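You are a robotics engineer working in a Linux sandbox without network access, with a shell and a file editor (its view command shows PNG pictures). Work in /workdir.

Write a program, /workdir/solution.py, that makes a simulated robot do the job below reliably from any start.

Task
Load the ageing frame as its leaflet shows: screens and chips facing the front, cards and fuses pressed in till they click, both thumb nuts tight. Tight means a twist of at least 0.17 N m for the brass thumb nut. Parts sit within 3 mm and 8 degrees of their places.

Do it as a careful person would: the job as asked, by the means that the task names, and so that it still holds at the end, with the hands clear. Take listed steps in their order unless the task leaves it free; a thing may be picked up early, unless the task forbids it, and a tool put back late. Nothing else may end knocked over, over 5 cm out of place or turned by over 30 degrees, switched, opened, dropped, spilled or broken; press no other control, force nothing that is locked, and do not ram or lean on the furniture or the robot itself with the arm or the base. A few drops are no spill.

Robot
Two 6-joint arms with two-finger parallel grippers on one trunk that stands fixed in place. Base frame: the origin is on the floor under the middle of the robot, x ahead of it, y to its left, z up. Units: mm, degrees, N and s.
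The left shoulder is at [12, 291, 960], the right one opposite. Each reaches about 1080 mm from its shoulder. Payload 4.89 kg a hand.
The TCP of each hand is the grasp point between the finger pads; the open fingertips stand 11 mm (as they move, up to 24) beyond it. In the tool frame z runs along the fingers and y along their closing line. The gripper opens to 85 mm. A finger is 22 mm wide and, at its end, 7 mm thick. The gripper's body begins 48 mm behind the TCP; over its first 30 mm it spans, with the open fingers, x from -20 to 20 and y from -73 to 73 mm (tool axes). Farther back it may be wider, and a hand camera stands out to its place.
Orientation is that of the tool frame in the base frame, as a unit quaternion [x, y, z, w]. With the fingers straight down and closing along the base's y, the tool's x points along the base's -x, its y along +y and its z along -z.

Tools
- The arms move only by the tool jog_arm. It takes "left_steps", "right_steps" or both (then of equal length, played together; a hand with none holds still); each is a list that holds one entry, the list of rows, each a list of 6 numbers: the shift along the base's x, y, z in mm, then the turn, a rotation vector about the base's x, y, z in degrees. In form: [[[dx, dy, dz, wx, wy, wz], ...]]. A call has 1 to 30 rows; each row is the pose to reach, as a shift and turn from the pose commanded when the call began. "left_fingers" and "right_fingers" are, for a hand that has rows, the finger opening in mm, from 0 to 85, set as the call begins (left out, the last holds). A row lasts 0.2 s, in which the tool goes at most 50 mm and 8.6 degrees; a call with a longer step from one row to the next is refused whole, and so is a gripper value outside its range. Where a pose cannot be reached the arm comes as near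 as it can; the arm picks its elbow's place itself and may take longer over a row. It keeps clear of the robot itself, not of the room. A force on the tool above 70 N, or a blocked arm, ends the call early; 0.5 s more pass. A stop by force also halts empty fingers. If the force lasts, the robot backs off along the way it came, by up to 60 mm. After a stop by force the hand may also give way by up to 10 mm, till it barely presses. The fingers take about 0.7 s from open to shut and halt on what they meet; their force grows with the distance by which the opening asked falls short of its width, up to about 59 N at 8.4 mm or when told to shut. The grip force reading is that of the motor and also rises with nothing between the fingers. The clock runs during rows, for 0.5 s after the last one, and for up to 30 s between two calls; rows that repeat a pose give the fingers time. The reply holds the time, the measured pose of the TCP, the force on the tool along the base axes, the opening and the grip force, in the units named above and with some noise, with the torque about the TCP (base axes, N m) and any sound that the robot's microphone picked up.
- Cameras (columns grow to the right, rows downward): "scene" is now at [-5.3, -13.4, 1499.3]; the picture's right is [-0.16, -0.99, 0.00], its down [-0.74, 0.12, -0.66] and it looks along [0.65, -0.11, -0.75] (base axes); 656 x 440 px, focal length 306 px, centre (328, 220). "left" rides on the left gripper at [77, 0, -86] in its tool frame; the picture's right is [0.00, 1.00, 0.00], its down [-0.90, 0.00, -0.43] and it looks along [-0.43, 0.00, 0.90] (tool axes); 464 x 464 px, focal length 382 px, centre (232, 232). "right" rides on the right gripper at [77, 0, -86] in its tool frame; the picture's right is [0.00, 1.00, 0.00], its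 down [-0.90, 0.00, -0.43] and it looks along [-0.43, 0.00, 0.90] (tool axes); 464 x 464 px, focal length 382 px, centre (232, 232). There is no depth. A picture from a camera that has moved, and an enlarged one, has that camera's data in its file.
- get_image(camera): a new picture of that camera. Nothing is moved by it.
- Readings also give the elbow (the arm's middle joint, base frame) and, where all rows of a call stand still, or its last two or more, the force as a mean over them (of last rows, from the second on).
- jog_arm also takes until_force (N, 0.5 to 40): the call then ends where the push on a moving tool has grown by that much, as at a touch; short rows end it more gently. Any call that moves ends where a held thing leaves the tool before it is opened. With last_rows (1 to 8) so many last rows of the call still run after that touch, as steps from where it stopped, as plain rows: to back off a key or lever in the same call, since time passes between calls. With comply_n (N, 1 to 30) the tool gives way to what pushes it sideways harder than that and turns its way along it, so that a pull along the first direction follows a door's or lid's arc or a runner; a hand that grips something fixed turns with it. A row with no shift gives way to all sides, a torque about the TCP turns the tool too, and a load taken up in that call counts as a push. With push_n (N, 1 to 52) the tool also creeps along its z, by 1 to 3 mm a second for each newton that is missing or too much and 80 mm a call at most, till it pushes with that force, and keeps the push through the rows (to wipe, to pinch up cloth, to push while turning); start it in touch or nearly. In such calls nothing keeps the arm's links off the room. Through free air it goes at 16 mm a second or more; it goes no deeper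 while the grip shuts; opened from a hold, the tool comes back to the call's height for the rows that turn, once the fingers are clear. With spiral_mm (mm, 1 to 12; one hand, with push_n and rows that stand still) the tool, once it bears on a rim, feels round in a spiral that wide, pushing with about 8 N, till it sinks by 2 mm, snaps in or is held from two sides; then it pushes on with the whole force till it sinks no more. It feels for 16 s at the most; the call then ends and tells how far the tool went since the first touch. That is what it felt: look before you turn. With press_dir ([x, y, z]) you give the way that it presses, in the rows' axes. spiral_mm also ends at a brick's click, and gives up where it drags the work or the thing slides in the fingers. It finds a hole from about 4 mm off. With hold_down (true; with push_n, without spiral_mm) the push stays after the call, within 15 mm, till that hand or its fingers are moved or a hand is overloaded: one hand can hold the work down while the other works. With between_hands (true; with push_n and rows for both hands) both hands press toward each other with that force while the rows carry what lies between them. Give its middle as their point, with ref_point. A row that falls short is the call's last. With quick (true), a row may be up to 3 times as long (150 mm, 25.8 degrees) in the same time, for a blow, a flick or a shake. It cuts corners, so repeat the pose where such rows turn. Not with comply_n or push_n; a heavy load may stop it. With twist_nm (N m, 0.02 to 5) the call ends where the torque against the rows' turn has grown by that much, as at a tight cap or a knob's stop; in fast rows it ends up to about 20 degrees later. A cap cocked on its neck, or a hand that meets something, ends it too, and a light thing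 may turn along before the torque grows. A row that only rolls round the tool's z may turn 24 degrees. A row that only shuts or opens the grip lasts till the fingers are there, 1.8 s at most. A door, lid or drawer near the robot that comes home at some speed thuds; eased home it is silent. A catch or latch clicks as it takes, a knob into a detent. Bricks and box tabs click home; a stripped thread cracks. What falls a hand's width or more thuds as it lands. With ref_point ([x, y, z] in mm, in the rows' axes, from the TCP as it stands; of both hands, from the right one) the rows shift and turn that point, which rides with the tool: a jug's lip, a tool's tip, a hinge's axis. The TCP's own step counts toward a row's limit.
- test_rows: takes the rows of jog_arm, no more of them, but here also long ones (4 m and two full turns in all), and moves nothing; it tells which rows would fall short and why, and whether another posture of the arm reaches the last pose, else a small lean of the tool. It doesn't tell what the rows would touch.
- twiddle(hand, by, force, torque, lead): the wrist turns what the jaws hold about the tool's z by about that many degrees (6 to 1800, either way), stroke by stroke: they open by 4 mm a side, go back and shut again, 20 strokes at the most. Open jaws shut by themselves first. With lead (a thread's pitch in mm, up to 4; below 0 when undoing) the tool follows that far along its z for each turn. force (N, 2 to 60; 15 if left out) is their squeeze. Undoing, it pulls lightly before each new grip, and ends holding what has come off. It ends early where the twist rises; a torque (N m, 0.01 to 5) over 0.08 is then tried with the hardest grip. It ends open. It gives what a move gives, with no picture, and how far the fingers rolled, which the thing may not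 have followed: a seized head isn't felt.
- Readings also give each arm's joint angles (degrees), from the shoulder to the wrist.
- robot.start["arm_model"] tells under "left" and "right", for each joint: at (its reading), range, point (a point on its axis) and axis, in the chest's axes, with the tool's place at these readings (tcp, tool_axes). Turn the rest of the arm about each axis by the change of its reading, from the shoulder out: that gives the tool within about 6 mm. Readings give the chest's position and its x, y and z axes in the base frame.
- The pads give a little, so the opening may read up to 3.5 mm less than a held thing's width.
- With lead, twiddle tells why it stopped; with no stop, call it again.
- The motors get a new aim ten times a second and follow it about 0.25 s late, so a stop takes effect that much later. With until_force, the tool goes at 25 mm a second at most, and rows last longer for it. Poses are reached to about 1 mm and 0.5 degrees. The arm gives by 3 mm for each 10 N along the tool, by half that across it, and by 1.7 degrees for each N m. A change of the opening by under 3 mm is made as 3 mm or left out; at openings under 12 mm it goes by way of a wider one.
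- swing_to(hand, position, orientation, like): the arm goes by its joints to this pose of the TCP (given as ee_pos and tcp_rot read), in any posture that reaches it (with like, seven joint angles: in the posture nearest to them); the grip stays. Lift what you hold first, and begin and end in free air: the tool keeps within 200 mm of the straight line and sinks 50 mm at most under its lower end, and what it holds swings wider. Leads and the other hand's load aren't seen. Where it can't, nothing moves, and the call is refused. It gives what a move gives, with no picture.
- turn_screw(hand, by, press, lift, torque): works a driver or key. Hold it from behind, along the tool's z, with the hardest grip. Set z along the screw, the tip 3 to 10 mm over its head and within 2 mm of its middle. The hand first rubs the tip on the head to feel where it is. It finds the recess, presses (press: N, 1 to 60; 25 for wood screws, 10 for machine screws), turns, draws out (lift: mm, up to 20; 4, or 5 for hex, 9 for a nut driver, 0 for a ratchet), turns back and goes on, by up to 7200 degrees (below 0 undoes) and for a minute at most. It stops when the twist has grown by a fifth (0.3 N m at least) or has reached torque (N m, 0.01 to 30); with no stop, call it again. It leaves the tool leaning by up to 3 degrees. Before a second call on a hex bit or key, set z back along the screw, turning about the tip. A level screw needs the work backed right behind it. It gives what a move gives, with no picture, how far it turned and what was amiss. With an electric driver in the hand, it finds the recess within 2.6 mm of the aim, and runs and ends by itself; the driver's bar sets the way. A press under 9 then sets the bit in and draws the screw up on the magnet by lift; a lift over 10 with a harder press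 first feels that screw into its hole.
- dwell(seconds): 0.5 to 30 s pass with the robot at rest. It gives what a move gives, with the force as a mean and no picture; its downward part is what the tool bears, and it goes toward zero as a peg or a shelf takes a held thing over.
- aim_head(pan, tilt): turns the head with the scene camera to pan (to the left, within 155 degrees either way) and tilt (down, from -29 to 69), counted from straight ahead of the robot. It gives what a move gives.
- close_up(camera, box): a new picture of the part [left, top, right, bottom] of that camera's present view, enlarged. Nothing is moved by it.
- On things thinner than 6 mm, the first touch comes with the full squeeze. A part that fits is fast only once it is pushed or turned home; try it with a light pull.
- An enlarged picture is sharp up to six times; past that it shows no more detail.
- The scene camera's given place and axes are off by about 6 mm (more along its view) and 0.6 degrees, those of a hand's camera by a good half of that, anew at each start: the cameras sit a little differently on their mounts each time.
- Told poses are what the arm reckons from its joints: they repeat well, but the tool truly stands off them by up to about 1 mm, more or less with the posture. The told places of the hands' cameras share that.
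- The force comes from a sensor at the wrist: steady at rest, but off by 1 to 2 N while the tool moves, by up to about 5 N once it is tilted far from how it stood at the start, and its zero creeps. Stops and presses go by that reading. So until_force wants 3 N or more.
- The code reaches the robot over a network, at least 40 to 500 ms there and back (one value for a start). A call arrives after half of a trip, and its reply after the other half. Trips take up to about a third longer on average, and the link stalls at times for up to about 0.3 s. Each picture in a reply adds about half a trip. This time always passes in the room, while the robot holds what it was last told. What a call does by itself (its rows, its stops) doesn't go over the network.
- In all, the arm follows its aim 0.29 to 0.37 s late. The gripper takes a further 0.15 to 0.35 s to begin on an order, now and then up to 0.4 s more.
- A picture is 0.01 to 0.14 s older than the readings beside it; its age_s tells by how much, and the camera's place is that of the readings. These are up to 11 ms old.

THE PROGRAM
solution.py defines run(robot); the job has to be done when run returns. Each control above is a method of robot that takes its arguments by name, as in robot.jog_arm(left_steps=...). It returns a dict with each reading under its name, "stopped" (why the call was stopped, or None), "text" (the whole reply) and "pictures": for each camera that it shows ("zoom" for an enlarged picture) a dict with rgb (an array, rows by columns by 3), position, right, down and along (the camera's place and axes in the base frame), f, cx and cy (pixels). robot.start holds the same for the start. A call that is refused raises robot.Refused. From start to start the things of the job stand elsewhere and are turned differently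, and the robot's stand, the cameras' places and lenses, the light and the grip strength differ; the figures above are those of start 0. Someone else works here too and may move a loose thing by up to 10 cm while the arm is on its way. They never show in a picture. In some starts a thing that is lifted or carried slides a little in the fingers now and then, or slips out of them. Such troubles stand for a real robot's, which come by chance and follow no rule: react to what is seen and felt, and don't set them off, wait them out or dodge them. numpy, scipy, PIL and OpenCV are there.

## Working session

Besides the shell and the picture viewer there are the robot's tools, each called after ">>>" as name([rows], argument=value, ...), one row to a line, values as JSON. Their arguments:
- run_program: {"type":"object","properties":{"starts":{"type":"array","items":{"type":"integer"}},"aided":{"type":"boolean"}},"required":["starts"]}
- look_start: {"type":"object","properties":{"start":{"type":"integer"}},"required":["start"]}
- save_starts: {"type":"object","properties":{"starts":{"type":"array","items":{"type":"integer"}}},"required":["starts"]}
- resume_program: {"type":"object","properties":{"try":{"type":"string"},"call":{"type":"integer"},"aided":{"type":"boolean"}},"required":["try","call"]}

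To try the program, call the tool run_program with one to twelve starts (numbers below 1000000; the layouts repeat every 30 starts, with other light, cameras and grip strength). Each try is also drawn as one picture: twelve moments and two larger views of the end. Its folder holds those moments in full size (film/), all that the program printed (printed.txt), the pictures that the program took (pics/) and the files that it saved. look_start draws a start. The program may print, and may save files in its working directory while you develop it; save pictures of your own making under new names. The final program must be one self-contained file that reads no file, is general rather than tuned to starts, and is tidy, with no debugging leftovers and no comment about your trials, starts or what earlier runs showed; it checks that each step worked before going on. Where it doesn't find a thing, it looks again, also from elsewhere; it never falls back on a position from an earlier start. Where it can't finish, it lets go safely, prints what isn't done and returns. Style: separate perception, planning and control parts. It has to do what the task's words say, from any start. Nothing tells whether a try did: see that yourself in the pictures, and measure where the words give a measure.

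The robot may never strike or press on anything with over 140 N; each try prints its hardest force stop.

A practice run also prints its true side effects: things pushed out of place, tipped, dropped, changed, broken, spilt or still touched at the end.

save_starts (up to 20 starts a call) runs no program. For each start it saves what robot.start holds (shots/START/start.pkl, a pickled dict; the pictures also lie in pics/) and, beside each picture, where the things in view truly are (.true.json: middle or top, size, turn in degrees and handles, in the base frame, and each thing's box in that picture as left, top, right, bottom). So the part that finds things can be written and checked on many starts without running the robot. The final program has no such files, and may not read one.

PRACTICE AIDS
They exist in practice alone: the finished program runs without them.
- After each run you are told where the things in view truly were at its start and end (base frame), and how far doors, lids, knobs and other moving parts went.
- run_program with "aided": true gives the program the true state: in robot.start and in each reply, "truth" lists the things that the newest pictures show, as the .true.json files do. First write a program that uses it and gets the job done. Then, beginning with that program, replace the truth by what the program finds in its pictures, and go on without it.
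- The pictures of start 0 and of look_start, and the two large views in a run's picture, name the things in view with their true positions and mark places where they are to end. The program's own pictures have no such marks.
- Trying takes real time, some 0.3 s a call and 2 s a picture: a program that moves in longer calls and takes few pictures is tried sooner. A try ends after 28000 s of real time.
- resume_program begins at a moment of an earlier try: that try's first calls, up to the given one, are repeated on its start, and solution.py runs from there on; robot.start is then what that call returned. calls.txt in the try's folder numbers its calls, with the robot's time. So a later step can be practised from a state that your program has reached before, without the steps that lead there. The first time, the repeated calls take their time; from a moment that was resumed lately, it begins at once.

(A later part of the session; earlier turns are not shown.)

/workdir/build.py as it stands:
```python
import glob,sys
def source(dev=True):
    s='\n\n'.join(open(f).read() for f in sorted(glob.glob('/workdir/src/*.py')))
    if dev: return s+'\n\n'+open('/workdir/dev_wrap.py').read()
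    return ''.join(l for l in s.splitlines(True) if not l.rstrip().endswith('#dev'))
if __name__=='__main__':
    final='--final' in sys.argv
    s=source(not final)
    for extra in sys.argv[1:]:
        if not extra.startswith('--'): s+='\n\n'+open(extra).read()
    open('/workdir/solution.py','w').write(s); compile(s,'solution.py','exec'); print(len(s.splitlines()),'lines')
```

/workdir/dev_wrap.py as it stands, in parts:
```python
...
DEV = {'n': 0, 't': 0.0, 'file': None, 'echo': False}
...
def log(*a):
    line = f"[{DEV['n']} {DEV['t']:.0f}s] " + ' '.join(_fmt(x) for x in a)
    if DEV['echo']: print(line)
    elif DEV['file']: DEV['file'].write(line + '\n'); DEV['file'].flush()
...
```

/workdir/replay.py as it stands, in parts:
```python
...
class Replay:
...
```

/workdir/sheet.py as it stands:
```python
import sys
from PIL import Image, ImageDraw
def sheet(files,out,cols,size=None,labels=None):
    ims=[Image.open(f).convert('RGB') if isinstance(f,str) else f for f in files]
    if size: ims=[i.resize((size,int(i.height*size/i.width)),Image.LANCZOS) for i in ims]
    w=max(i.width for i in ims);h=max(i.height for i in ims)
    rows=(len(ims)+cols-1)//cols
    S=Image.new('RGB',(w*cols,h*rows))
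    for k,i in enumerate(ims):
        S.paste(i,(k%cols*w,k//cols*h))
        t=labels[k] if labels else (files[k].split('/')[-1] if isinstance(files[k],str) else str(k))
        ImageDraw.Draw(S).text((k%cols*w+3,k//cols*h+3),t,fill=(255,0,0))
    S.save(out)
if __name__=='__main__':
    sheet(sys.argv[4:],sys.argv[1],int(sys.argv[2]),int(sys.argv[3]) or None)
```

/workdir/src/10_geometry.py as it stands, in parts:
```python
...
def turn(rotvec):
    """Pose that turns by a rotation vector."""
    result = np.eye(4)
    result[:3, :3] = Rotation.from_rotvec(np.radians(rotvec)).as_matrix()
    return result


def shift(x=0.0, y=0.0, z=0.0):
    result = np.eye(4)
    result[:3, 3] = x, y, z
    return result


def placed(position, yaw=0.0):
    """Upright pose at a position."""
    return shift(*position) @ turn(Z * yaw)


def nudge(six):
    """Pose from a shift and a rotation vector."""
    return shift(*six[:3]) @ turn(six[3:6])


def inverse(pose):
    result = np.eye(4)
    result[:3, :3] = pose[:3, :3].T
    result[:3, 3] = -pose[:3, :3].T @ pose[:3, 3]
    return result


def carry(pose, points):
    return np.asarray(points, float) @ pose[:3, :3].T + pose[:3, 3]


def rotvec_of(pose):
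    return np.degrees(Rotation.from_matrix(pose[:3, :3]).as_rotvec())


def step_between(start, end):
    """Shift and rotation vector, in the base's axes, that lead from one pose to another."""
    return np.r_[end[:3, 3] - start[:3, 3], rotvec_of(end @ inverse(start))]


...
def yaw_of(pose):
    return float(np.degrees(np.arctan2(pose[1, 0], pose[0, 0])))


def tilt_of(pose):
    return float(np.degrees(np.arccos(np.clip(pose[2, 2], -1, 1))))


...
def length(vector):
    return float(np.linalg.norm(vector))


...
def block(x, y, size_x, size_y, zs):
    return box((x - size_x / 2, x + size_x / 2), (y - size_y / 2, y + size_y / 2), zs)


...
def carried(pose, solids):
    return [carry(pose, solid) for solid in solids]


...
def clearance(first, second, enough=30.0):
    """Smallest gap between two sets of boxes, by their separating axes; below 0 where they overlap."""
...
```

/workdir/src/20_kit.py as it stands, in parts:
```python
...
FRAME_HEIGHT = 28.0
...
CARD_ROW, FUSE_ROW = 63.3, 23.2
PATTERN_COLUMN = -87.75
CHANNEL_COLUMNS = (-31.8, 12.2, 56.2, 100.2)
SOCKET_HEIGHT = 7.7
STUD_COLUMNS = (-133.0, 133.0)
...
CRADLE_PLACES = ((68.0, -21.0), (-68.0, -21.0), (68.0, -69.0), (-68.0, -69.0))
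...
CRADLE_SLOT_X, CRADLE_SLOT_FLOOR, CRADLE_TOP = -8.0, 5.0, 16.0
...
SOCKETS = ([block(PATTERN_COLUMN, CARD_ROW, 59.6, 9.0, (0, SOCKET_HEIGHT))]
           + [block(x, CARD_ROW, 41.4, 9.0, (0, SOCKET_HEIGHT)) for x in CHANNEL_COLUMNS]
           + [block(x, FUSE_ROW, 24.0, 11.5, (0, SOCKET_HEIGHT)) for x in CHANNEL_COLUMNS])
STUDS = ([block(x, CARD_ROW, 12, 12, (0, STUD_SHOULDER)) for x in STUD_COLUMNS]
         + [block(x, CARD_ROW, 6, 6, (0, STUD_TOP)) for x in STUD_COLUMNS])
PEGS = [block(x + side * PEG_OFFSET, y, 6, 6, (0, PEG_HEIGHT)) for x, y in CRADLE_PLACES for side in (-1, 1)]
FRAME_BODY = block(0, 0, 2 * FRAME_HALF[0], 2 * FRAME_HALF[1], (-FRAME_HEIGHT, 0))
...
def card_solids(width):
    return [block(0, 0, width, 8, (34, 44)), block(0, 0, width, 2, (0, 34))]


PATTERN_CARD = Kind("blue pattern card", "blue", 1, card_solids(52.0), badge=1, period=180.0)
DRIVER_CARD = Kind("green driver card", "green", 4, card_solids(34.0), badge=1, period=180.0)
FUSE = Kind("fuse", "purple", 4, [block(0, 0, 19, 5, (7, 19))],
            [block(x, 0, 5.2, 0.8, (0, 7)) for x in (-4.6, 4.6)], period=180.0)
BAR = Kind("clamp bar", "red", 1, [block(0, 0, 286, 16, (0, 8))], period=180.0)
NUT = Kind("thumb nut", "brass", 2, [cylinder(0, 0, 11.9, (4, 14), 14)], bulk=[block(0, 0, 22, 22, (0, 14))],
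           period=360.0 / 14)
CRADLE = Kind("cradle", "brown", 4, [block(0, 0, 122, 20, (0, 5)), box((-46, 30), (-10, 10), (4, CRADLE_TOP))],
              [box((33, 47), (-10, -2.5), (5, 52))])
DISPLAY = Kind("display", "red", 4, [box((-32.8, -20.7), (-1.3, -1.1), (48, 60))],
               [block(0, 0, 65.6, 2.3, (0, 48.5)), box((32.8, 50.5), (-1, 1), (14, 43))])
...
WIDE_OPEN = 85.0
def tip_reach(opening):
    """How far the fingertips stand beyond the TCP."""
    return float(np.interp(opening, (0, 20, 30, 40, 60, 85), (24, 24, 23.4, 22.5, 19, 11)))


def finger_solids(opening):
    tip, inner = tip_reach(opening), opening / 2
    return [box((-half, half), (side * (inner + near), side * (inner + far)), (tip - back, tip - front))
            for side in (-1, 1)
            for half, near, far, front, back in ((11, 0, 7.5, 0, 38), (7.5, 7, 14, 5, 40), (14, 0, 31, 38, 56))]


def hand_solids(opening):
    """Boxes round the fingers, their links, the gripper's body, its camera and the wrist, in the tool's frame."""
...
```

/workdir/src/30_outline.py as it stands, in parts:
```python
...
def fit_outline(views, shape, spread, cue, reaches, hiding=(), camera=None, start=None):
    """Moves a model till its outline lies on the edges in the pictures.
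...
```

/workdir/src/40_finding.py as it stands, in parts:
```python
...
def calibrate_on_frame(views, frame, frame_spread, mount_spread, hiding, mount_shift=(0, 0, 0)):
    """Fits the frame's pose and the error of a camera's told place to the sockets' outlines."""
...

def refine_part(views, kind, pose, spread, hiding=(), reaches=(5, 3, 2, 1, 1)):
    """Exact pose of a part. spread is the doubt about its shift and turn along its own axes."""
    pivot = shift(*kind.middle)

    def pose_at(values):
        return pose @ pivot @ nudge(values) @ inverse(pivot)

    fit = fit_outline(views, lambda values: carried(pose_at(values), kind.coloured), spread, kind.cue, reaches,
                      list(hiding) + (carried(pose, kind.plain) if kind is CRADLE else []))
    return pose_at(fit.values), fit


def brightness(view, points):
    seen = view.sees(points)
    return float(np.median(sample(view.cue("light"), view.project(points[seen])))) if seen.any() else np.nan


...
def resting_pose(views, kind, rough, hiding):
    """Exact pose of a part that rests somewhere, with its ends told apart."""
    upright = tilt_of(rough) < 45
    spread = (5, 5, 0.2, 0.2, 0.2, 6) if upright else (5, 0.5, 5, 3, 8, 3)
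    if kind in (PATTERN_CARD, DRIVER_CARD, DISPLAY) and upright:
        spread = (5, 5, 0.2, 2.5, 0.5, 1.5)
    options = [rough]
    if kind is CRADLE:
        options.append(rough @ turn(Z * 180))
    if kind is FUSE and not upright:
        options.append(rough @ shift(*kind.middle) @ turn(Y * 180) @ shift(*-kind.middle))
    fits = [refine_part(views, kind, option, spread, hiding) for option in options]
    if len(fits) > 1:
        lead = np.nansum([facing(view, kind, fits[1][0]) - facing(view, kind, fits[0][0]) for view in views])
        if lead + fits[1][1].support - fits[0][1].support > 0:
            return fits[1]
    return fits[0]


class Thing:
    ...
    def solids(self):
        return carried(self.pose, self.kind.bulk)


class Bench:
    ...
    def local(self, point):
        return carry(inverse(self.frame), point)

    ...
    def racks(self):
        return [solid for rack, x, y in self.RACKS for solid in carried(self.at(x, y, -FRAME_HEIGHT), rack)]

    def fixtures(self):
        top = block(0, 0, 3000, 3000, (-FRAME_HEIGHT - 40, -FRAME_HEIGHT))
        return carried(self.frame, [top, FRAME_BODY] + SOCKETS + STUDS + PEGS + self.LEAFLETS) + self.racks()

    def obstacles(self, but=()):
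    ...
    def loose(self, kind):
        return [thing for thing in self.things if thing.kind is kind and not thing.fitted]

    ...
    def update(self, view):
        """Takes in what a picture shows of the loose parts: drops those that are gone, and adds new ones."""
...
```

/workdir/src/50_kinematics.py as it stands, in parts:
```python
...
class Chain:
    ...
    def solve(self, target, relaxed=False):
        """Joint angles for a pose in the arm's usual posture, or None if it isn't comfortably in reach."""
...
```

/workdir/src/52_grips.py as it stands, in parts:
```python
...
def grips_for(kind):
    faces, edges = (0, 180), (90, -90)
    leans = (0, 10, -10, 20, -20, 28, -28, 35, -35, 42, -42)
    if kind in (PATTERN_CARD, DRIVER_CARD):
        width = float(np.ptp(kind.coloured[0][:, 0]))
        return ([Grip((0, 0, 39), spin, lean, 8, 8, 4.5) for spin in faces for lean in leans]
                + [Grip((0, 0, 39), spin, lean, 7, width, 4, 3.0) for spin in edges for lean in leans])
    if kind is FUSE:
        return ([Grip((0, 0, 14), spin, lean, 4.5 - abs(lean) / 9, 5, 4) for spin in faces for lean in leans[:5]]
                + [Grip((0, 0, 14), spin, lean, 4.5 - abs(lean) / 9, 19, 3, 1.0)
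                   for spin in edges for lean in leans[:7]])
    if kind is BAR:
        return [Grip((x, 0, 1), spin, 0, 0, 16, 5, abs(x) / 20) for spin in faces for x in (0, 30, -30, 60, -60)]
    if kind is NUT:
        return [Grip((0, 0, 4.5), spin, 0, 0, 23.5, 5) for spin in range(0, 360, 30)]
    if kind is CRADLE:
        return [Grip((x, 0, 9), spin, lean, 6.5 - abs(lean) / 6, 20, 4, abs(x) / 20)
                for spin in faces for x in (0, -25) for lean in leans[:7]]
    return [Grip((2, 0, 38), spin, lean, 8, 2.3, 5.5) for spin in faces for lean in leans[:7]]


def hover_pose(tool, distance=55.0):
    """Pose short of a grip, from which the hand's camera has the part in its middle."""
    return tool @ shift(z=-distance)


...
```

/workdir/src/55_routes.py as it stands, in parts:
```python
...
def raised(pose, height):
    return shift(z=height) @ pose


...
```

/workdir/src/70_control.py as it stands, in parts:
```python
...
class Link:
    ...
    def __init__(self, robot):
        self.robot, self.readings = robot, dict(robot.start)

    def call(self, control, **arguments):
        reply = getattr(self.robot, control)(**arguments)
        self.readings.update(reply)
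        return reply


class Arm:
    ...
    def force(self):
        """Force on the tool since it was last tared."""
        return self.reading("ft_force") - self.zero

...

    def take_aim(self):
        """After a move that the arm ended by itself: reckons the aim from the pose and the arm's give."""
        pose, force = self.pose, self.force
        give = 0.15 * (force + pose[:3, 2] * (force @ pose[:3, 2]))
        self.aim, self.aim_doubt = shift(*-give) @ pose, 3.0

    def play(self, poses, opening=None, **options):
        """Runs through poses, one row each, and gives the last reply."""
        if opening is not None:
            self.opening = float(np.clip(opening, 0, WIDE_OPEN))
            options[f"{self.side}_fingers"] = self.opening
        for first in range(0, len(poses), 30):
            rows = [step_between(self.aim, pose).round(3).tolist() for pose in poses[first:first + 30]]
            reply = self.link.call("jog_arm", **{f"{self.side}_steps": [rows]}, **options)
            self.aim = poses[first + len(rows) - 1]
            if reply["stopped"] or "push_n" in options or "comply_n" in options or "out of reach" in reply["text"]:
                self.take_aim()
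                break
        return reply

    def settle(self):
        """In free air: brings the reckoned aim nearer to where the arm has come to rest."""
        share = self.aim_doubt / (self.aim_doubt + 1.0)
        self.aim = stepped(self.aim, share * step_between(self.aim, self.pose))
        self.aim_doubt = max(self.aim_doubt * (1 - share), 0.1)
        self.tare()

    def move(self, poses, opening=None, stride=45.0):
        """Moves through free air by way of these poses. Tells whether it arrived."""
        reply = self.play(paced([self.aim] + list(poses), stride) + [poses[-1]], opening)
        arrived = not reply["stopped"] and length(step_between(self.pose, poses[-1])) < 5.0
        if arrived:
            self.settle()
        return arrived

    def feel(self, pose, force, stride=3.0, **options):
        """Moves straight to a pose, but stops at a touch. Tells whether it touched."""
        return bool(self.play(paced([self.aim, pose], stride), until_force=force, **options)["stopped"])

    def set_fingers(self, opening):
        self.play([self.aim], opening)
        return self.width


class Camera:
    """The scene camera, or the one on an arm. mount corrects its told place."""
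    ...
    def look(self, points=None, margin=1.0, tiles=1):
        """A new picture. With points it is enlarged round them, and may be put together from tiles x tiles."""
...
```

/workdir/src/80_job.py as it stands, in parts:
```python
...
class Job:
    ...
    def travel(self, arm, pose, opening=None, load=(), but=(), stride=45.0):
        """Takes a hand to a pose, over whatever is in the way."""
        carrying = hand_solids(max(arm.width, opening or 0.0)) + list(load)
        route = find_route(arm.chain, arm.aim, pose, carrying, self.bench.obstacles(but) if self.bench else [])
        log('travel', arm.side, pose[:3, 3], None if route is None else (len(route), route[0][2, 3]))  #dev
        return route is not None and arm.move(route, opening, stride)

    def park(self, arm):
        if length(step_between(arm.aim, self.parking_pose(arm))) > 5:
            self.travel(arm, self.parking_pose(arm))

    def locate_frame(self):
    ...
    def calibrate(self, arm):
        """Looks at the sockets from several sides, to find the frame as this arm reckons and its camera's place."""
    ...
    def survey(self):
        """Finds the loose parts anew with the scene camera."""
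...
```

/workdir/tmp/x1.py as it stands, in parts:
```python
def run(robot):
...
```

```bash
cd /workdir; sed -n '/^\[18 /,$p' runs/012_start0/log.txt | sed 's/right joints allow[^|]*//' | cut -c1-330
```

```text
[18 34s]   > jog_arm r 12 {right_fingers:0.00} [ 651.7 -216.6  797.7] F [-0.3 -0.2 -0.1] M [ 0.02 -0.05  0.  ] w 0.00 g 47.00 
[19 34s]   > jog_arm r 1 {right_fingers:0.00} [ 651.7 -216.8  797.9] F [-0.4 -0.3  0.3] M [ 0.03 -0.06  0.01] w 0.00 g 47.00 
[20 38s]   > jog_arm r 21 {until_force:3} [ 651.8 -216.6  792.1] F [ 0.1 -0.8  0.7] M [0.1  0.02 0.02] w 0.00 g 47.50 | stopped in row 15 (right hand): the force on the tool changed by as much as was asked; the commanded pose now lies on the row's line, as far along as the tool got
[20 38s] touch [  -0.26  -44.82    1.      0.24 -179.74   -0.03] [ 0.5 -0.5  0.4]
[21 40s]   > jog_arm r 2 {} [ 651.4 -216.8  820.8] F [-0.2  0.2 -0.6] M [-0.02 -0.03 -0.01] w 0.00 g 47.10 
[21 40s] travel right [ 891.1  -275.4   853.09] (19, 845.87)
[22 42s]   > jog_arm r 8 {right_fingers:85.00} [ 891.  -275.6  853. ] F [-0.7 -0.2 -0.4] M [ 0.03 -0.09  0.  ] w 84.80 g 0.00 
[23 42s] sighted blue pattern card [212.8   86.63 -23.97   1.49   0.07  -0.32] 0.96 0.08
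[24 44s]   > jog_arm r 2 {right_fingers:17.00} [ 893.6 -277.   843.3] F [-0.2 -0.3 -0.1] M [ 0.04 -0.05  0.  ] w 17.20 g 0.00 
[25 45s]   > jog_arm r 1 {right_fingers:17.00} [ 893.6 -277.   843.4] F [-0.2 -0.4 -0.1] M [ 0.05 -0.03  0.  ] w 17.20 g 0.10 
[26 48s]   > jog_arm r 10 {until_force:8} [ 894.7 -276.   798.3] F [-0.2  0.2  0.3] M [-0.04 -0.03  0.01] w 17.20 g 0.00 
[27 50s]   > jog_arm r 1 {right_fingers:0.00} [ 894.6 -275.9  798.4] F [-0.2  0.2  0.2] M [ 0.02 -0.09  0.02] w 8.10 g 58.90 
[28 51s]   > jog_arm r 4 {} [ 894.5 -276.   853.3] F [-0.1  0.  -0.2] M [ 0.01 -0.02 -0.02] w 8.10 g 58.60 
[28 51s] travel right [666.82 -78.51 838.39] (23, 853.15)
[29 54s]   > jog_arm r 10 {} [666.8 -78.4 838.7] F [ 0.2  0.1 -0.3] M [ 0.    0.01 -0.01] w 8.10 g 58.50 
[31 54s] in hand [ 1.    0.15 -0.52] [ 0.89  0.06 -0.17] 0.97 0.13 62
[31 54s] in hand [0.33 0.03 0.28] [0.48 0.74 0.33] 0.52 0.08 26
[31 54s] in hand [ 0.82  0.16 -0.06] [ 0.89  0.32 -0.15] 0.79 0.16 89
[32 56s]   > jog_arm r 2 {} [667.1 -78.5 833.1] F [-0.5 -0.5  0.9] M [ 0.08 -0.07  0.01] w 8.10 g 58.70 
[33 59s]   > jog_arm r 16 {until_force:4} [667.2 -78.5 829.3] F [-0.8 -0.5  0.6] M [ 0.07 -0.09  0.01] w 8.10 g 58.60 | stopped in row 8 (right hand): the force on the tool changed by as much as was asked; the commanded pose now lies on the row's line, as far along as the tool got
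[33 59s] contact [-87.51  63.48   6.91  -0.1    0.02  -0.07] [-0.3  0.  -0.3]
[34 60s]   > jog_arm r 5 {push_n:10} [667.1 -78.3 829.1] F [-3.3 -1.3  9.1] M [ 0.   -0.07 -0.04] w 8.10 g 58.50 
[34 60s] push 10 [-87.47  63.53   6.71  -0.12  -0.23  -0.07] [-2.8 -0.8  8.2]
[35 62s]   > jog_arm r 5 {push_n:20} [667.2 -78.1 828.9] F [-6.5 -0.8 19.1] M [-0.3  -0.01 -0.09] w 8.10 g 58.90 
[35 62s] push 20 [-87.5   63.64   6.51  -0.23  -0.28  -0.07] [-6.  -0.3 18.2]
[36 64s]   > jog_arm r 5 {push_n:30} [666.2 -79.1 821.9] F [-10.3  -3.6  29.1] M [ 0.03  0.13 -0.01] w 8.10 g 58.60 | heard: snap
[36 64s] push 30 [-87.93  62.4   -0.49  -0.04   0.17   0.08] [-9.8 -3.1 28.2]
[37 66s]   > jog_arm r 5 {push_n:40} [666.2 -79.  821.9] F [-13.1  -4.6  39.5] M [-0.03  0.23  0.  ] w 8.10 g 58.20 
[37 66s] push 40 [-88.    62.47  -0.49  -0.04   0.17   0.08] [-12.6  -4.1  38.6]
[38 68s]   > jog_arm r 5 {push_n:50} [666.2 -79.  821.8] F [-16.   -5.6  50. ] M [-0.09  0.28 -0.01] w 8.10 g 58.90 
[38 68s] push 50 [-87.9   62.52  -0.59   0.     0.06   0.08] [-15.5  -5.1  49.1]
[39 70s]   > jog_arm r 1 {right_fingers:17.00} [666.1 -79.  821.8] F [-1.1 -0.1  0.5] M [ 0.02 -0.15  0.01] w 17.20 g 0.10 
[39 70s] open [-87.97  62.44  -0.59   0.     0.06   0.08] [-0.6  0.4 -0.4]
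[40 72s]   > jog_arm r 4 {} [666.6 -79.  853.9] F [-0.2 -0.3 -0.7] M [ 0.03 -0.02 -0.01] w 17.20 g 0.10 
[41 72s] seated [-86.72  62.98  -1.44  -0.21  -0.55   0.28] 0.95
[41 72s] travel right [ 843.01 -323.97  853.07] (23, 862.06)
[42 74s]   > jog_arm r 8 {right_fingers:85.00} [ 841.4 -324.7  845.6] F [-0.2 -0.2 -0.3] M [ 0.03 -0.02  0.  ] w 84.80 g 0.00 
[43 74s] sighted green driver card [212.59  20.08 -23.92   3.19   0.04   0.  ] 0.95 0.09
[44 77s]   > jog_arm r 2 {right_fingers:17.00} [ 842.5 -325.9  835.4] F [-0.6 -0.4 -0.2] M [ 0.06 -0.08  0.  ] w 17.20 g 0.10 
[45 78s]   > jog_arm r 1 {right_fingers:17.00} [ 842.5 -325.9  835.4] F [ 0.  -0.6 -0.4] M [0.09 0.01 0.01] w 17.20 g 0.00 
[46 80s]   > jog_arm r 9 {until_force:8} [ 844.5 -324.2  790.4] F [-0.6 -0.2  0.2] M [ 0.03 -0.08  0.01] w 17.20 g 0.10 
[47 82s]   > jog_arm r 1 {right_fingers:0.00} [ 844.6 -323.9  790.4] F [0.6 0.6 0. ] M [ 0.09 -0.09  0.03] w 8.10 g 59.20 
[48 84s]   > jog_arm r 4 {} [ 844.8 -324.   844.9] F [ 0.   0.1 -0.9] M [-0.01  0.    0.  ] w 8.10 g 58.50 
[48 84s] travel right [ 704.47 -118.46  830.48] (19, 880.48)
[49 87s]   > jog_arm r 11 {} [ 702.9 -118.5  822.6] F [-0.9 -1.1  0.3] M [ 0.14 -0.14  0.01] w 7.50 g 58.00 
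[51 87s] in hand [ 0.95 -0.66  0.76] [-0.38  0.15  0.05] 0.98 0.25 55
[51 87s] in hand [ 1.66 -0.34 -0.61] [0.33 0.63 0.2 ] 0.54 0.22 18
[51 87s] in hand [ 1.34 -0.72 -0.12] [-0.29  1.57  0.  ] 0.80 0.24 73
[52 89s]   > jog_arm r 2 {} [ 703.7 -117.9  818.1] F [ 2.6  2.4 -0.1] M [ 0.22 -0.22  0.04] w 7.50 g 58.60 
[53 90s]   > jog_arm r 16 {until_force:4} [ 703.8 -118.   816.2] F [1.1 2.1 0.3] M [ 0.16 -0.05  0.02] w 7.50 g 59.10 | stopped in row 4 (right hand): the force on the tool changed by as much as was asked; the commanded pose now lies on the row's line, as far along as the tool got
[53 90s] contact [-32.41  63.52   1.74   0.45  -0.23   0.11] [ 1.6  2.6 -0.6]
[54 92s]   > jog_arm r 5 {push_n:10} [ 703.9 -117.8  814.8] F [1.5 2.1 8.9] M [ 0.18 -0.02  0.02] w 7.50 g 58.40 | heard: snap
[54 92s] push 10 [-32.39  63.77   0.34   0.49  -0.33   0.11] [2.  2.6 8. ]
[55 94s]   > jog_arm r 5 {push_n:20} [ 704.1 -117.7  814.7] F [-0.7  3.5 18.5] M [0.13 0.06 0.01] w 7.50 g 57.90 
[55 94s] push 20 [-32.32  63.98   0.24   0.49  -0.33   0.11] [-0.2  4.  17.6]
[56 96s]   > jog_arm r 5 {push_n:30} [ 704.6 -117.2  814.5] F [-1.7  3.2 29.2] M [0.08 0.19 0.  ] w 7.50 g 58.50 
[56 96s] push 30 [-32.46  64.53   0.03   0.3   -0.17   0.11] [-1.2  3.7 28.3]
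[57 98s]   > jog_arm r 5 {push_n:40} [ 704.6 -117.1  814.5] F [-5.9  1.5 39.9] M [ 0.04  0.2  -0.03] w 7.50 g 58.60 
[57 98s] push 40 [-32.44  64.64   0.03   0.34  -0.27  -0.  ] [-5.4  2.  39. ]
[58 100s]   > jog_arm r 5 {push_n:50} [ 704.6 -117.   814.4] F [-8.6  0.3 49.4] M [ 0.03  0.2  -0.03] w 7.50 g 58.50 
[58 100s] push 50 [-32.43  64.74  -0.06   0.39  -0.38   0.11] [-8.1  0.8 48.5]
[59 102s]   > jog_arm r 1 {right_fingers:17.00} [ 704.5 -117.1  814.4] F [ 0.2 -0.2  0.6] M [0.02 0.01 0.01] w 17.20 g 0.00 
[59 102s] open [-32.34  64.64  -0.06   0.43  -0.48  -0.  ] [ 0.7  0.3 -0.3]
[60 104s]   > jog_arm r 4 {} [ 702.4 -118.8  845.6] F [-0.4 -0.6 -0.6] M [ 0.09 -0.06 -0.02] w 17.20 g 0.00 
[61 104s] seated [-30.83  63.31  -1.47   0.12   0.07  -0.01] 0.98
[61 104s] travel right [ 380. -400. 1100.] (36, 854.83)
[62 107s]   > jog_arm r 13 {} [ 376.9 -401.7 1091. ] F [0.2 0.  0.2] M [0.01 0.04 0.  ] w 17.20 g 0.10 
[63 107s] ((green driver card, (706.00, -118.00, 790.00), (768.00, 812.00)), (green driver card, (872.00, -299.00, 766.00), (744.00, 788.00)), (green driver card, (920.00, -251.00, 766.00), (744.00, 788.00)), (green driver card, (944.00, -227.00, 766.00), (744.00, 788.00)), (blue pattern card, (667.00, -79.00, 790.00), (768.00, 
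```

```bash
cd /workdir; ls runs/012_start0/pics/*.png | tail -10; python3 sheet.py tmp/a.png 4 420 $(ls runs/012_start0/pics/*.png | tail -9 | head -8)
```

```text
runs/012_start0/pics/020_zoom.png
runs/012_start0/pics/028_zoom.png
runs/012_start0/pics/037_zoom.png
runs/012_start0/pics/038_zoom.png
runs/012_start0/pics/051_zoom.png
runs/012_start0/pics/053_zoom.png
runs/012_start0/pics/062_zoom.png
runs/012_start0/pics/063_zoom.png
runs/012_start0/pics/077_zoom.png
runs/012_start0/pics/079_scene.png
```

View /workdir/tmp/a.png

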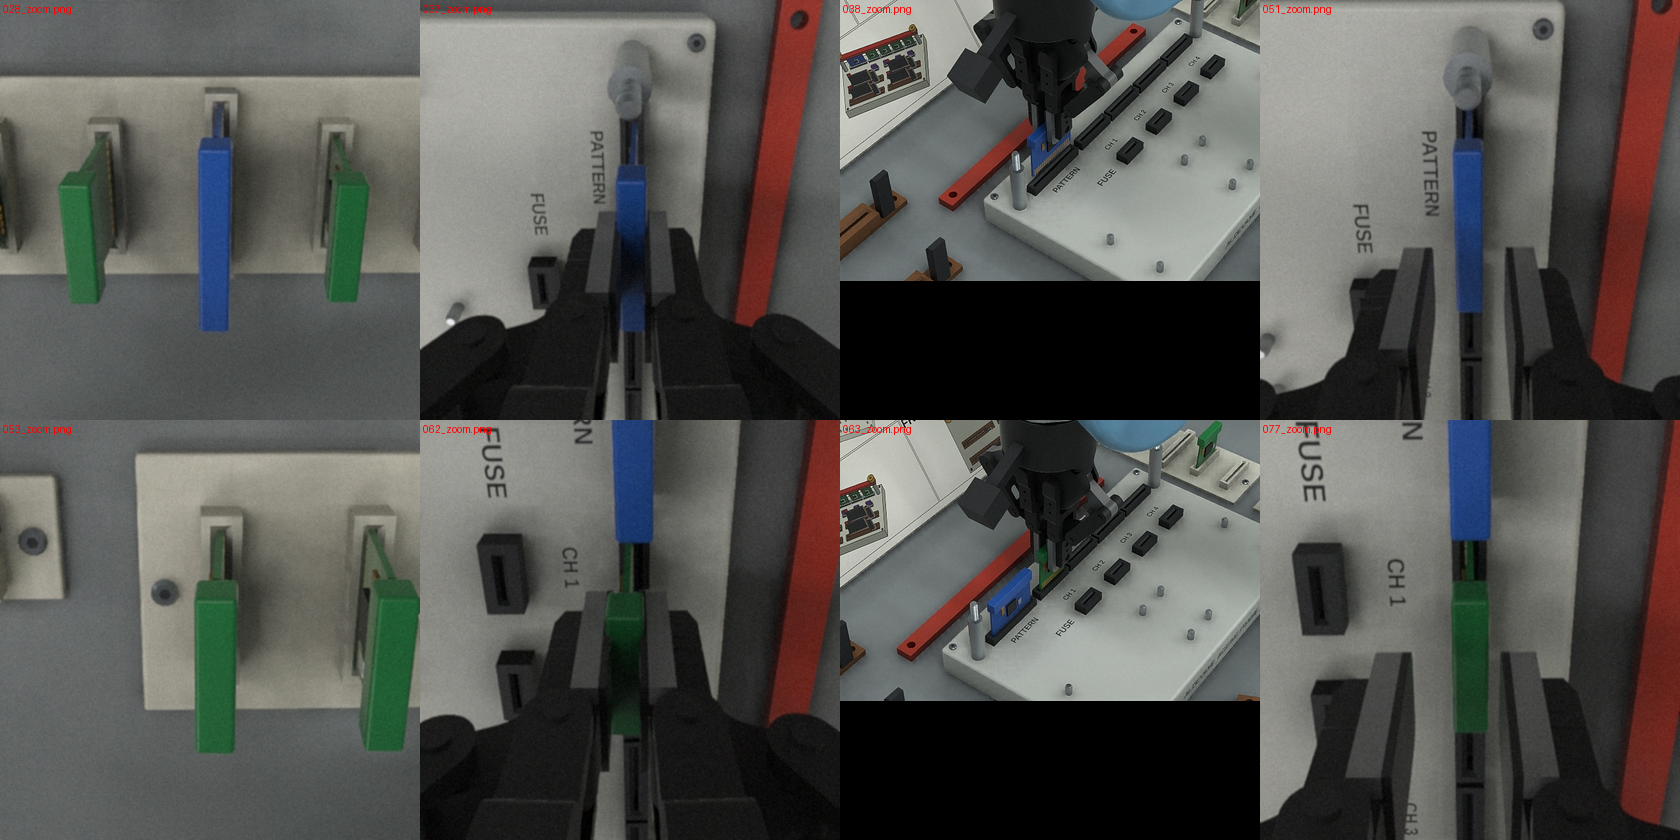

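```bash
cd /workdir; cat > off.py <<'E'
"""exec(open('off.py').read()): the program's names plus replay helpers."""
import sys; sys.path.insert(0,'/workdir')
import build,replay,dev
exec(build.source()); DEV['echo']=True
Logged=lambda r,*a:r
VIEWS={}
_look=Camera.look
def _spy(self,*a,**k):
    v=_look(self,*a,**k); VIEWS[self.link.robot.dev.get('n')]=v; DEV['n']=self.link.robot.dev.get('n'); return v
Camera.look=_spy
E
cat > tmp/t.py <<'E'
exec(open('off.py').read())
exec(open('tmp/x0.py').read()); exec(open('tmp/x1.py').read())
_s=setup; J=[]
def setup(r):
    j=_s(r); J.append(j[0]); return j
DEV['echo']=False
try: run(replay.Replay(12))
except replay.Ended: pass
job=J[0]; F=job.bench.frame; print(VIEWS.keys())
def model(W,v): return [block(0,0,W+v[0],8+v[1],(34+v[2],44)),block(0,0,W+v[3],2+v[4],(0,34+v[2]))]
for n,W,P,cue in ((41,52,F@shift(PATTERN_COLUMN,CARD_ROW,.8),'blue'),(61,34,F@shift(-31.8,CARD_ROW,.8),'green'),(23,52,F@shift(213.5,86.4,-23.2),'blue'),(43,34,F@shift(213.5,18.4,-23.2)@turn(X*3),'green')):
    f=fit_outline([VIEWS[n]],lambda v:carried(P@nudge([v[5],v[6],0,v[7],0,v[8]]),model(W,v)),[2,2,2,2,1,3,3,2,1],cue,(3,2,1,1),job.bench.fixtures())
    print(n,f.values,f.support,f.misfit)
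E
python3 tmp/t.py
```

```text
dict_keys([3, 4, 6, 8, 10, 12, 17, 23, 30, 31, 41, 43, 50, 51, 61])
41 [-0.59 -0.36  0.12  0.04  0.16 -0.59 -0.33 -0.25  0.24] 0.9661016949152542 0.05857179578739711
61 [-0.65 -0.34  0.12 -0.   -0.07 -0.46  0.02  0.14  0.01] 0.9212598425196851 0.04646968265733106
23 [-0.98 -0.09  0.21 -0.04 -0.19 -0.75 -0.25  0.88 -0.36] 0.9923076923076923 0.06611185747066385
43 [-0.93 -0.23  0.15 -0.05 -0.18 -1.01  1.55  0.06  0.01] 1.0 0.03900898426292404
```

```bash
cd /workdir; python3 - <<'E'
s=open('src/20_kit.py').read()
s=s.replace("SOCKET_HEIGHT = 7.7","SOCKET_HEIGHT = 7.0")
s=s.replace('''    return [block(0, 0, width, 8, (34, 44)), block(0, 0, width, 2, (0, 34))]''','''    return [block(0, 0, width - 0.7, 7.7, (34.1, 44)), block(0, 0, width, 1.9, (0, 34.1))]''')
open('src/20_kit.py','w').write(s)

s=open('src/70_control.py').read()
a=s.index('    def take_aim(self)'); b=s.index('    def play(self')
s=s[:a]+s[b:]
s=s.replace('''                self.take_aim()
''','''                self.aim, self.aim_doubt = self.pose, 3.0
''')
s=s.replace('''        arrived = not reply["stopped"] and length(step_between(self.pose, poses[-1])) < 5.0
        if arrived:
            self.settle()
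        return arrived
''','''        if not reply["stopped"]:
            self.settle()
        return not reply["stopped"] and length(step_between(self.pose, poses[-1])) < 5.0
''')
s=s.replace('''        self.robot, self.readings = robot, dict(robot.start)
''','''        self.robot, self.readings = robot, dict(robot.start)
        self.clicks = 0
''').replace('''        self.readings.update(reply)
''','''        self.readings.update(reply)
        self.clicks += sum(line.startswith("heard") and ("snap" in line or "click" in line)
                           for line in reply["text"].splitlines())
''')
s=s.replace('''    def set_fingers(self''','''    def press(self, force, **options):
        """Pushes straight down with a force."""
        return self.play([self.aim] * 4, push_n=force, press_dir=[0, 0, -1], **options)

    def set_fingers(self''')
open('src/70_control.py','w').write(s)

s=open('src/40_finding.py').read()
a=s.index('def refine_part'); b=s.index('def brightness')
s=s[:a]+'''def refine_part(views, kind, pose, pivot, spread, hiding=(), reaches=(5, 3, 2, 1, 1)):
    """Exact pose of a part. spread is the doubt about its shift and turn along the pivot's axes."""
    in_pivot = inverse(pivot) @ pose

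    def pose_at(values):
        return pivot @ nudge(values) @ in_pivot

    fit = fit_outline(views, lambda values: carried(pose_at(values), kind.coloured), spread, kind.cue, reaches,
                      list(hiding) + (carried(pose, kind.plain) if kind is CRADLE else []))
    return pose_at(fit.values), fit


'''+s[b:]
s=s.replace("(5, 5, 0.2, 0.2, 0.2, 6) if upright else (5, 0.5, 5, 3, 8, 3)","(5, 5, 0.2, 0.2, 0.2, 6) if upright else (5, 5, 0.5, 3, 3, 8)")
s=s.replace('''    fits = [refine_part(views, kind, option, spread, hiding) for option in options]''','''    pivot = placed(carry(rough, kind.middle), yaw_of(rough))
    fits = [refine_part(views, kind, option, pivot, spread, hiding) for option in options]''')
s=s.replace('''    def fixtures(self):
        top = block(0, 0, 3000, 3000, (-FRAME_HEIGHT - 40, -FRAME_HEIGHT))
        return carried(self.frame, [top, FRAME_BODY] + SOCKETS + STUDS + PEGS + self.LEAFLETS) + self.racks()
''','''    def fixtures(self):
        top = block(0, 0, 3000, 3000, (-FRAME_HEIGHT - 40, -FRAME_HEIGHT))
        return carried(self.frame, [top, FRAME_BODY] + SOCKETS + STUDS + PEGS + self.LEAFLETS) + self.racks()
''')
open('src/40_finding.py','w').write(s)

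s=open('src/52_grips.py').read()
s=s.replace("width = float(np.ptp(kind.coloured[0][:, 0]))","width = float(np.ptp(kind.coloured[1][:, 0]))")
open('src/52_grips.py','w').write(s)
E
cat > src/57_planner.py <<'E'
class Move:
    """One part's trip in one hand, to its seat or to a rest on the way."""

    def __init__(self, thing, arm, grip, target, seat, cost):
        self.thing, self.arm, self.grip, self.target, self.seat, self.cost = thing, arm, grip, target, seat, cost


class Seat:
    """A part's place in the frame. entry is how far above it the part first meets its socket or pin."""

    def __init__(self, kind, x, y, z, entry):
        self.kind, self.place, self.entry = kind, shift(x, y, z), entry

    def poses(self, frame):
        spins = {FUSE: (0, 180), BAR: (0, 180), NUT: range(0, 360, 30)}.get(self.kind, (0,))
        return [frame @ self.place @ turn(Z * spin) for spin in spins]


class Planner:
    """Chooses the arm and the grip for a part. arms need only have their kinematic chain."""

    def __init__(self, bench, arms):
        self.bench, self.arms = bench, arms

    def holding_cost(self, arm, grip, pose, obstacles):
        """How awkward it is to hold a part at a pose with a grip; infinite where it is out of reach or too tight."""
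        tool = pose @ grip.pose
        lean = 180.0 - tilt_of(tool)
        if lean > 62:
            return np.inf
        hand = hand_solids(grip.opening)
        if clearance(carried(tool, finger_solids(grip.width) + hand), obstacles, 1.0) < 0.3:
            return np.inf
        way = [solid for distance in (20, 40, 60) for solid in carried(hover_pose(tool, distance), hand)]
        gap = min(clearance(carried(raised(tool, 3), hand), obstacles, 3.0), clearance(way, obstacles, 3.0))
        joints = arm.chain.solve(tool) if gap > 0.5 else None
        if joints is None or arm.chain.solve(raised(tool, 40), relaxed=True) is None:
            return np.inf
        if clearance(arm.chain.solids(joints), obstacles, 5.0) < 5.0:
            return np.inf
        camera_low = max(-tool[2, 0], 0.0)
        return lean / 12 + 3 * camera_low + (3.0 - gap) + max(0.0, 25 - joints[2]) / 12

    def best_move(self, things, seat):
        """The cheapest way to bring one of these parts to a seat in one go, or None."""
        best = None
        for thing in things:
            obstacles = self.bench.obstacles([thing])
            for penalty, arm in zip((0.0, 2.5), self.arms):
                for grip in grips_for(thing.kind):
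                    limit = best.cost if best else np.inf
                    cost = penalty + grip.cost
                    if cost + (180.0 - tilt_of(thing.pose @ grip.pose)) / 12 >= limit:
                        continue
                    cost += self.holding_cost(arm, grip, thing.pose, obstacles)
                    for target in seat.poses(self.bench.frame) if cost < limit else ():
                        total = cost + self.holding_cost(arm, grip, target, obstacles)
                        if total < (best.cost if best else np.inf):
                            best = Move(thing, arm, grip, target, seat, total)
                            if total == cost:
                                break
        return best
E
cat > tmp/x0.py <<'E'
def setup(robot):
    job = Job(Logged(robot))
    for arm in job.arms: job.park(arm)
    view = job.locate_frame()
    arm = job.arms[0]
    job.calibrate(arm)
    moved = (job.frames[arm] - job.bench.frame)[:3, 3] @ view.told[:3, :3]
    job.bench.frame = job.frames[arm]
    _, job.scene.mount, fit = calibrate_on_frame([view], job.bench.frame, (0.01,)*4, (6, 0.6), carried(job.bench.frame, STUDS), moved)
    job.survey()
    job.planner = Planner(job.bench, job.arms)
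    return job, arm
def show(job, p):
    q = inverse(job.bench.frame) @ p
    return np.r_[q[:3, 3], rotvec_of(q)]
def xpick(job, move, dist=55, lift=30):
    arm, thing, grip = move.arm, move.thing, move.grip
    log('MOVE', thing.kind.name, arm.side, grip.label, move.cost)
    cam = job.cameras[arm]
    for other in job.arms:
        if other is not arm: job.park(other)
    if cam.mount is None: job.calibrate(arm)
    job.travel(arm, hover_pose(thing.pose @ grip.pose, dist), WIDE_OPEN)
    view = cam.look(np.concatenate(thing.solids()), 1.8 if thing.kind is not FUSE else 3)
    old = thing.pose
    thing.pose, fit = resting_pose([view], thing.kind, thing.pose, job.bench.obstacles([thing]))
    log('sighted', thing.kind.name, show(job, thing.pose), step_between(old, thing.pose), fit.support, fit.misfit)
    tool = thing.pose @ grip.pose
    arm.move([hover_pose(tool, 45)], grip.opening); arm.set_fingers(grip.opening)
    arm.feel(tool, 8, 5)
    arm.set_fingers(0)
    held = inverse(arm.pose) @ thing.pose
    log('held vs nominal', step_between(inverse(grip.pose), held))
    held = inverse(grip.pose)
    arm.move([raised(arm.aim, lift)], stride=15)
    return held
def xinhand(job, arm, thing, held, grip):
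    guess = arm.pose @ held
    pts = np.concatenate(carried(guess, thing.kind.bulk))
    views = [job.cameras[arm].look(pts, 2.0), job.scene.look(pts, 1.5)]
    pivot = arm.pose @ shift(z=tip_reach(grip.width) - 6)
    for vs in (views[:1], views[1:], views):
        pose, fit = refine_part(vs, thing.kind, guess, pivot, (2, 0.7, 2, 0.7, 3, 0.7), job.bench.obstacles([thing]))
        log('in hand', fit.values, fit.support, fit.misfit, fit.count)
    return inverse(arm.pose) @ pose
def xplace(job, move, held):
    arm, thing, grip, goal, kind, entry = move.arm, move.thing, move.grip, move.target, move.thing.kind, move.seat.entry
    job.travel(arm, raised(goal, entry + 8) @ inverse(held), load=carried(held, kind.bulk), but=[thing], stride=35)
    held = xinhand(job, arm, thing, held, grip)
    arm.move([raised(goal, entry + 2.5) @ inverse(held)]); log('above', show(job, arm.pose @ held))
    arm.feel(raised(goal, -4) @ inverse(held), 4, 1.0); log('contact', show(job, arm.pose @ held), arm.force)
    if kind is not NUT and (arm.pose @ held)[2, 3] - goal[2, 3] > entry - 2:
        arm.press(10, spiral_mm=2.5); log('spiral', show(job, arm.pose @ held), arm.force)
    return held
def xleave(job, move):
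    arm, thing, kind = move.arm, move.thing, move.thing.kind
    arm.set_fingers(move.grip.opening)
    arm.move([hover_pose(arm.aim, 20)], stride=10)
    arm.move([hover_pose(arm.aim, 35 if kind is not BAR else 130)], WIDE_OPEN if kind in (BAR, CRADLE) else None)
    thing.pose = move.target; thing.fitted = True
    view = job.cameras[arm].look(np.concatenate(thing.solids()), 2)
    pose, fit = refine_part([view], kind, move.target, move.target @ shift(*kind.middle), (3, 2, 3, 2, 4, 1.5), job.bench.obstacles([thing])); log('seated', show(job, pose), fit.support)
    T = [t for t in job.link.readings.get('truth', []) if length(np.array(t['centre']) - thing.middle) < 40]
    log([(t['name'], job.bench.local(t['centre']), t['foot_top_z'], t['yaw'], t['tilt']) for t in T])
E
cat > tmp/x1.py <<'E'
def run(robot):
    job, arm = setup(robot)
    b = job.bench
    seats = ([Seat(PATTERN_CARD, PATTERN_COLUMN, CARD_ROW, 0, 7)] + [Seat(DRIVER_CARD, x, CARD_ROW, 0, 7) for x in CHANNEL_COLUMNS]
        + [Seat(FUSE, CHANNEL_COLUMNS[0], FUSE_ROW, 0, 7), Seat(BAR, 0, CARD_ROW, 44, 17)] + [Seat(NUT, x, CARD_ROW, 52, 9) for x in STUD_COLUMNS]
        + [Seat(CRADLE, x, y, 0, 8) for x, y in CRADLE_PLACES] + [Seat(DISPLAY, x + CRADLE_SLOT_X, y, 5, 11) for x, y in CRADLE_PLACES])
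    for seat in seats:
        t0 = time.time()
        move = job.planner.best_move(b.loose(seat.kind), seat); log('planned', seat.kind.name, time.time() - t0)
        if move is None: continue
        arm = move.arm
        held = xpick(job, move, 55 if seat.kind is not BAR else 190)
        held = xplace(job, move, held)
        if seat.kind in (PATTERN_CARD, DRIVER_CARD, FUSE):
            c = job.link.clicks
            for f in (12, 25, 50):
                arm.press(f); log('push', f, show(job, arm.pose @ held), arm.force)
                if job.link.clicks > c: break
        if seat.kind is NUT:
            arm.press(4); log('push', show(job, arm.pose @ held), arm.force)
            for k in range(3):
                r = job.link.call('twiddle', hand=arm.side, by=1800, force=20, torque=0.25, lead=1.0); arm.aim, arm.aim_doubt = arm.pose, 3
                log(r['text'][-600:].replace('\n', ' | ')); log('nut', show(job, arm.pose @ held))
                if 'no stop' not in r['text']: break
        xleave(job, move)
    for arm in job.arms: job.park(arm)
E
python3 build.py tmp/x0.py tmp/x1.py
```

```text
1307 lines
```

>>> run_program(starts=[0], aided=true)

```text
start 0: the program ran to its end; ended at 640 s after 294 calls; force stops 0; side effects: none; picture: runs/013_start0/film.png
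truly, at the start (base frame, mm): brown module cradle middle [517.0, -243.0, 766.0], turned 160.0 degrees; burn-in display middle [423.0, -120.0, 774.0], turned -45.0 degrees; brown module cradle middle [563.0, 57.0, 766.0], turned -47.0 degrees; burn-in display middle [447.0, -96.0, 774.0], turned -45.0 degrees; brown module cradle middle [671.0, 185.0, 766.0], turned 90.0 degrees; burn-in display middle [471.0, -72.0, 774.0], turned -45.0 degrees; brown module cradle middle [643.0, 98.0, 766.0], turned -47.0 degrees; burn-in display middle [495.0, -48.0, 774.0], turned -45.0 degrees; red clamp bar middle [767.0, -87.0, 744.0], turned -46.0 degrees; purple blade fuse middle [693.0, -394.0, 743.0], turned 154.0 degrees; green driver card middle [848.0, -323.0, 766.0], turned -45.0 degrees; purple blade fuse middle [779.0, -467.0, 743.0], turned -172.0 degrees; green driver card middle [872.0, -299.0, 766.0], turned -45.0 degrees; purple blade fuse middle [757.0, -383.0, 747.0], turned -42.0 degrees; green driver card middle [920.0, -251.0, 766.0], turned -45.0 degrees; purple blade fuse middle [800.0, -353.0, 755.0], turned -45.0 degrees
truly, at the end (base frame, mm): brown module cradle middle [622.0, -152.0, 794.0], turned -45.0 degrees; burn-in display middle [718.0, -248.0, 804.0], turned -45.0 degrees; brown module cradle middle [717.0, -248.0, 794.0], turned -45.0 degrees; burn-in display middle [683.0, -283.0, 804.0], turned -46.0 degrees; brown module cradle middle [671.0, 185.0, 766.0], turned 90.0 degrees; burn-in display middle [623.0, -151.0, 804.0], turned -45.0 degrees; brown module cradle middle [683.0, -282.0, 794.0], turned -46.0 degrees; burn-in display middle [597.0, -176.0, 776.0], turned -41.0 degrees; red clamp bar middle [729.0, -141.0, 817.0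], turned -45.0 degrees; purple blade fuse middle [693.0, -394.0, 743.0], turned 154.0 degrees; green driver card middle [800.0, -212.0, 790.0], turned -45.0 degrees; green driver card middle [737.0, -149.0, 790.0], turned -45.0 degrees; purple blade fuse middle [757.0, -383.0, 747.0], turned -42.0 degrees; green driver card middle [769.0, -180.0, 790.0], turned -45.0 degrees; purple blade fuse middle [678.0, -147.0, 779.0], turned -45.0 degrees; green driver card middle [706.0, -118.0, 790.0], turned -45.0 degrees
```

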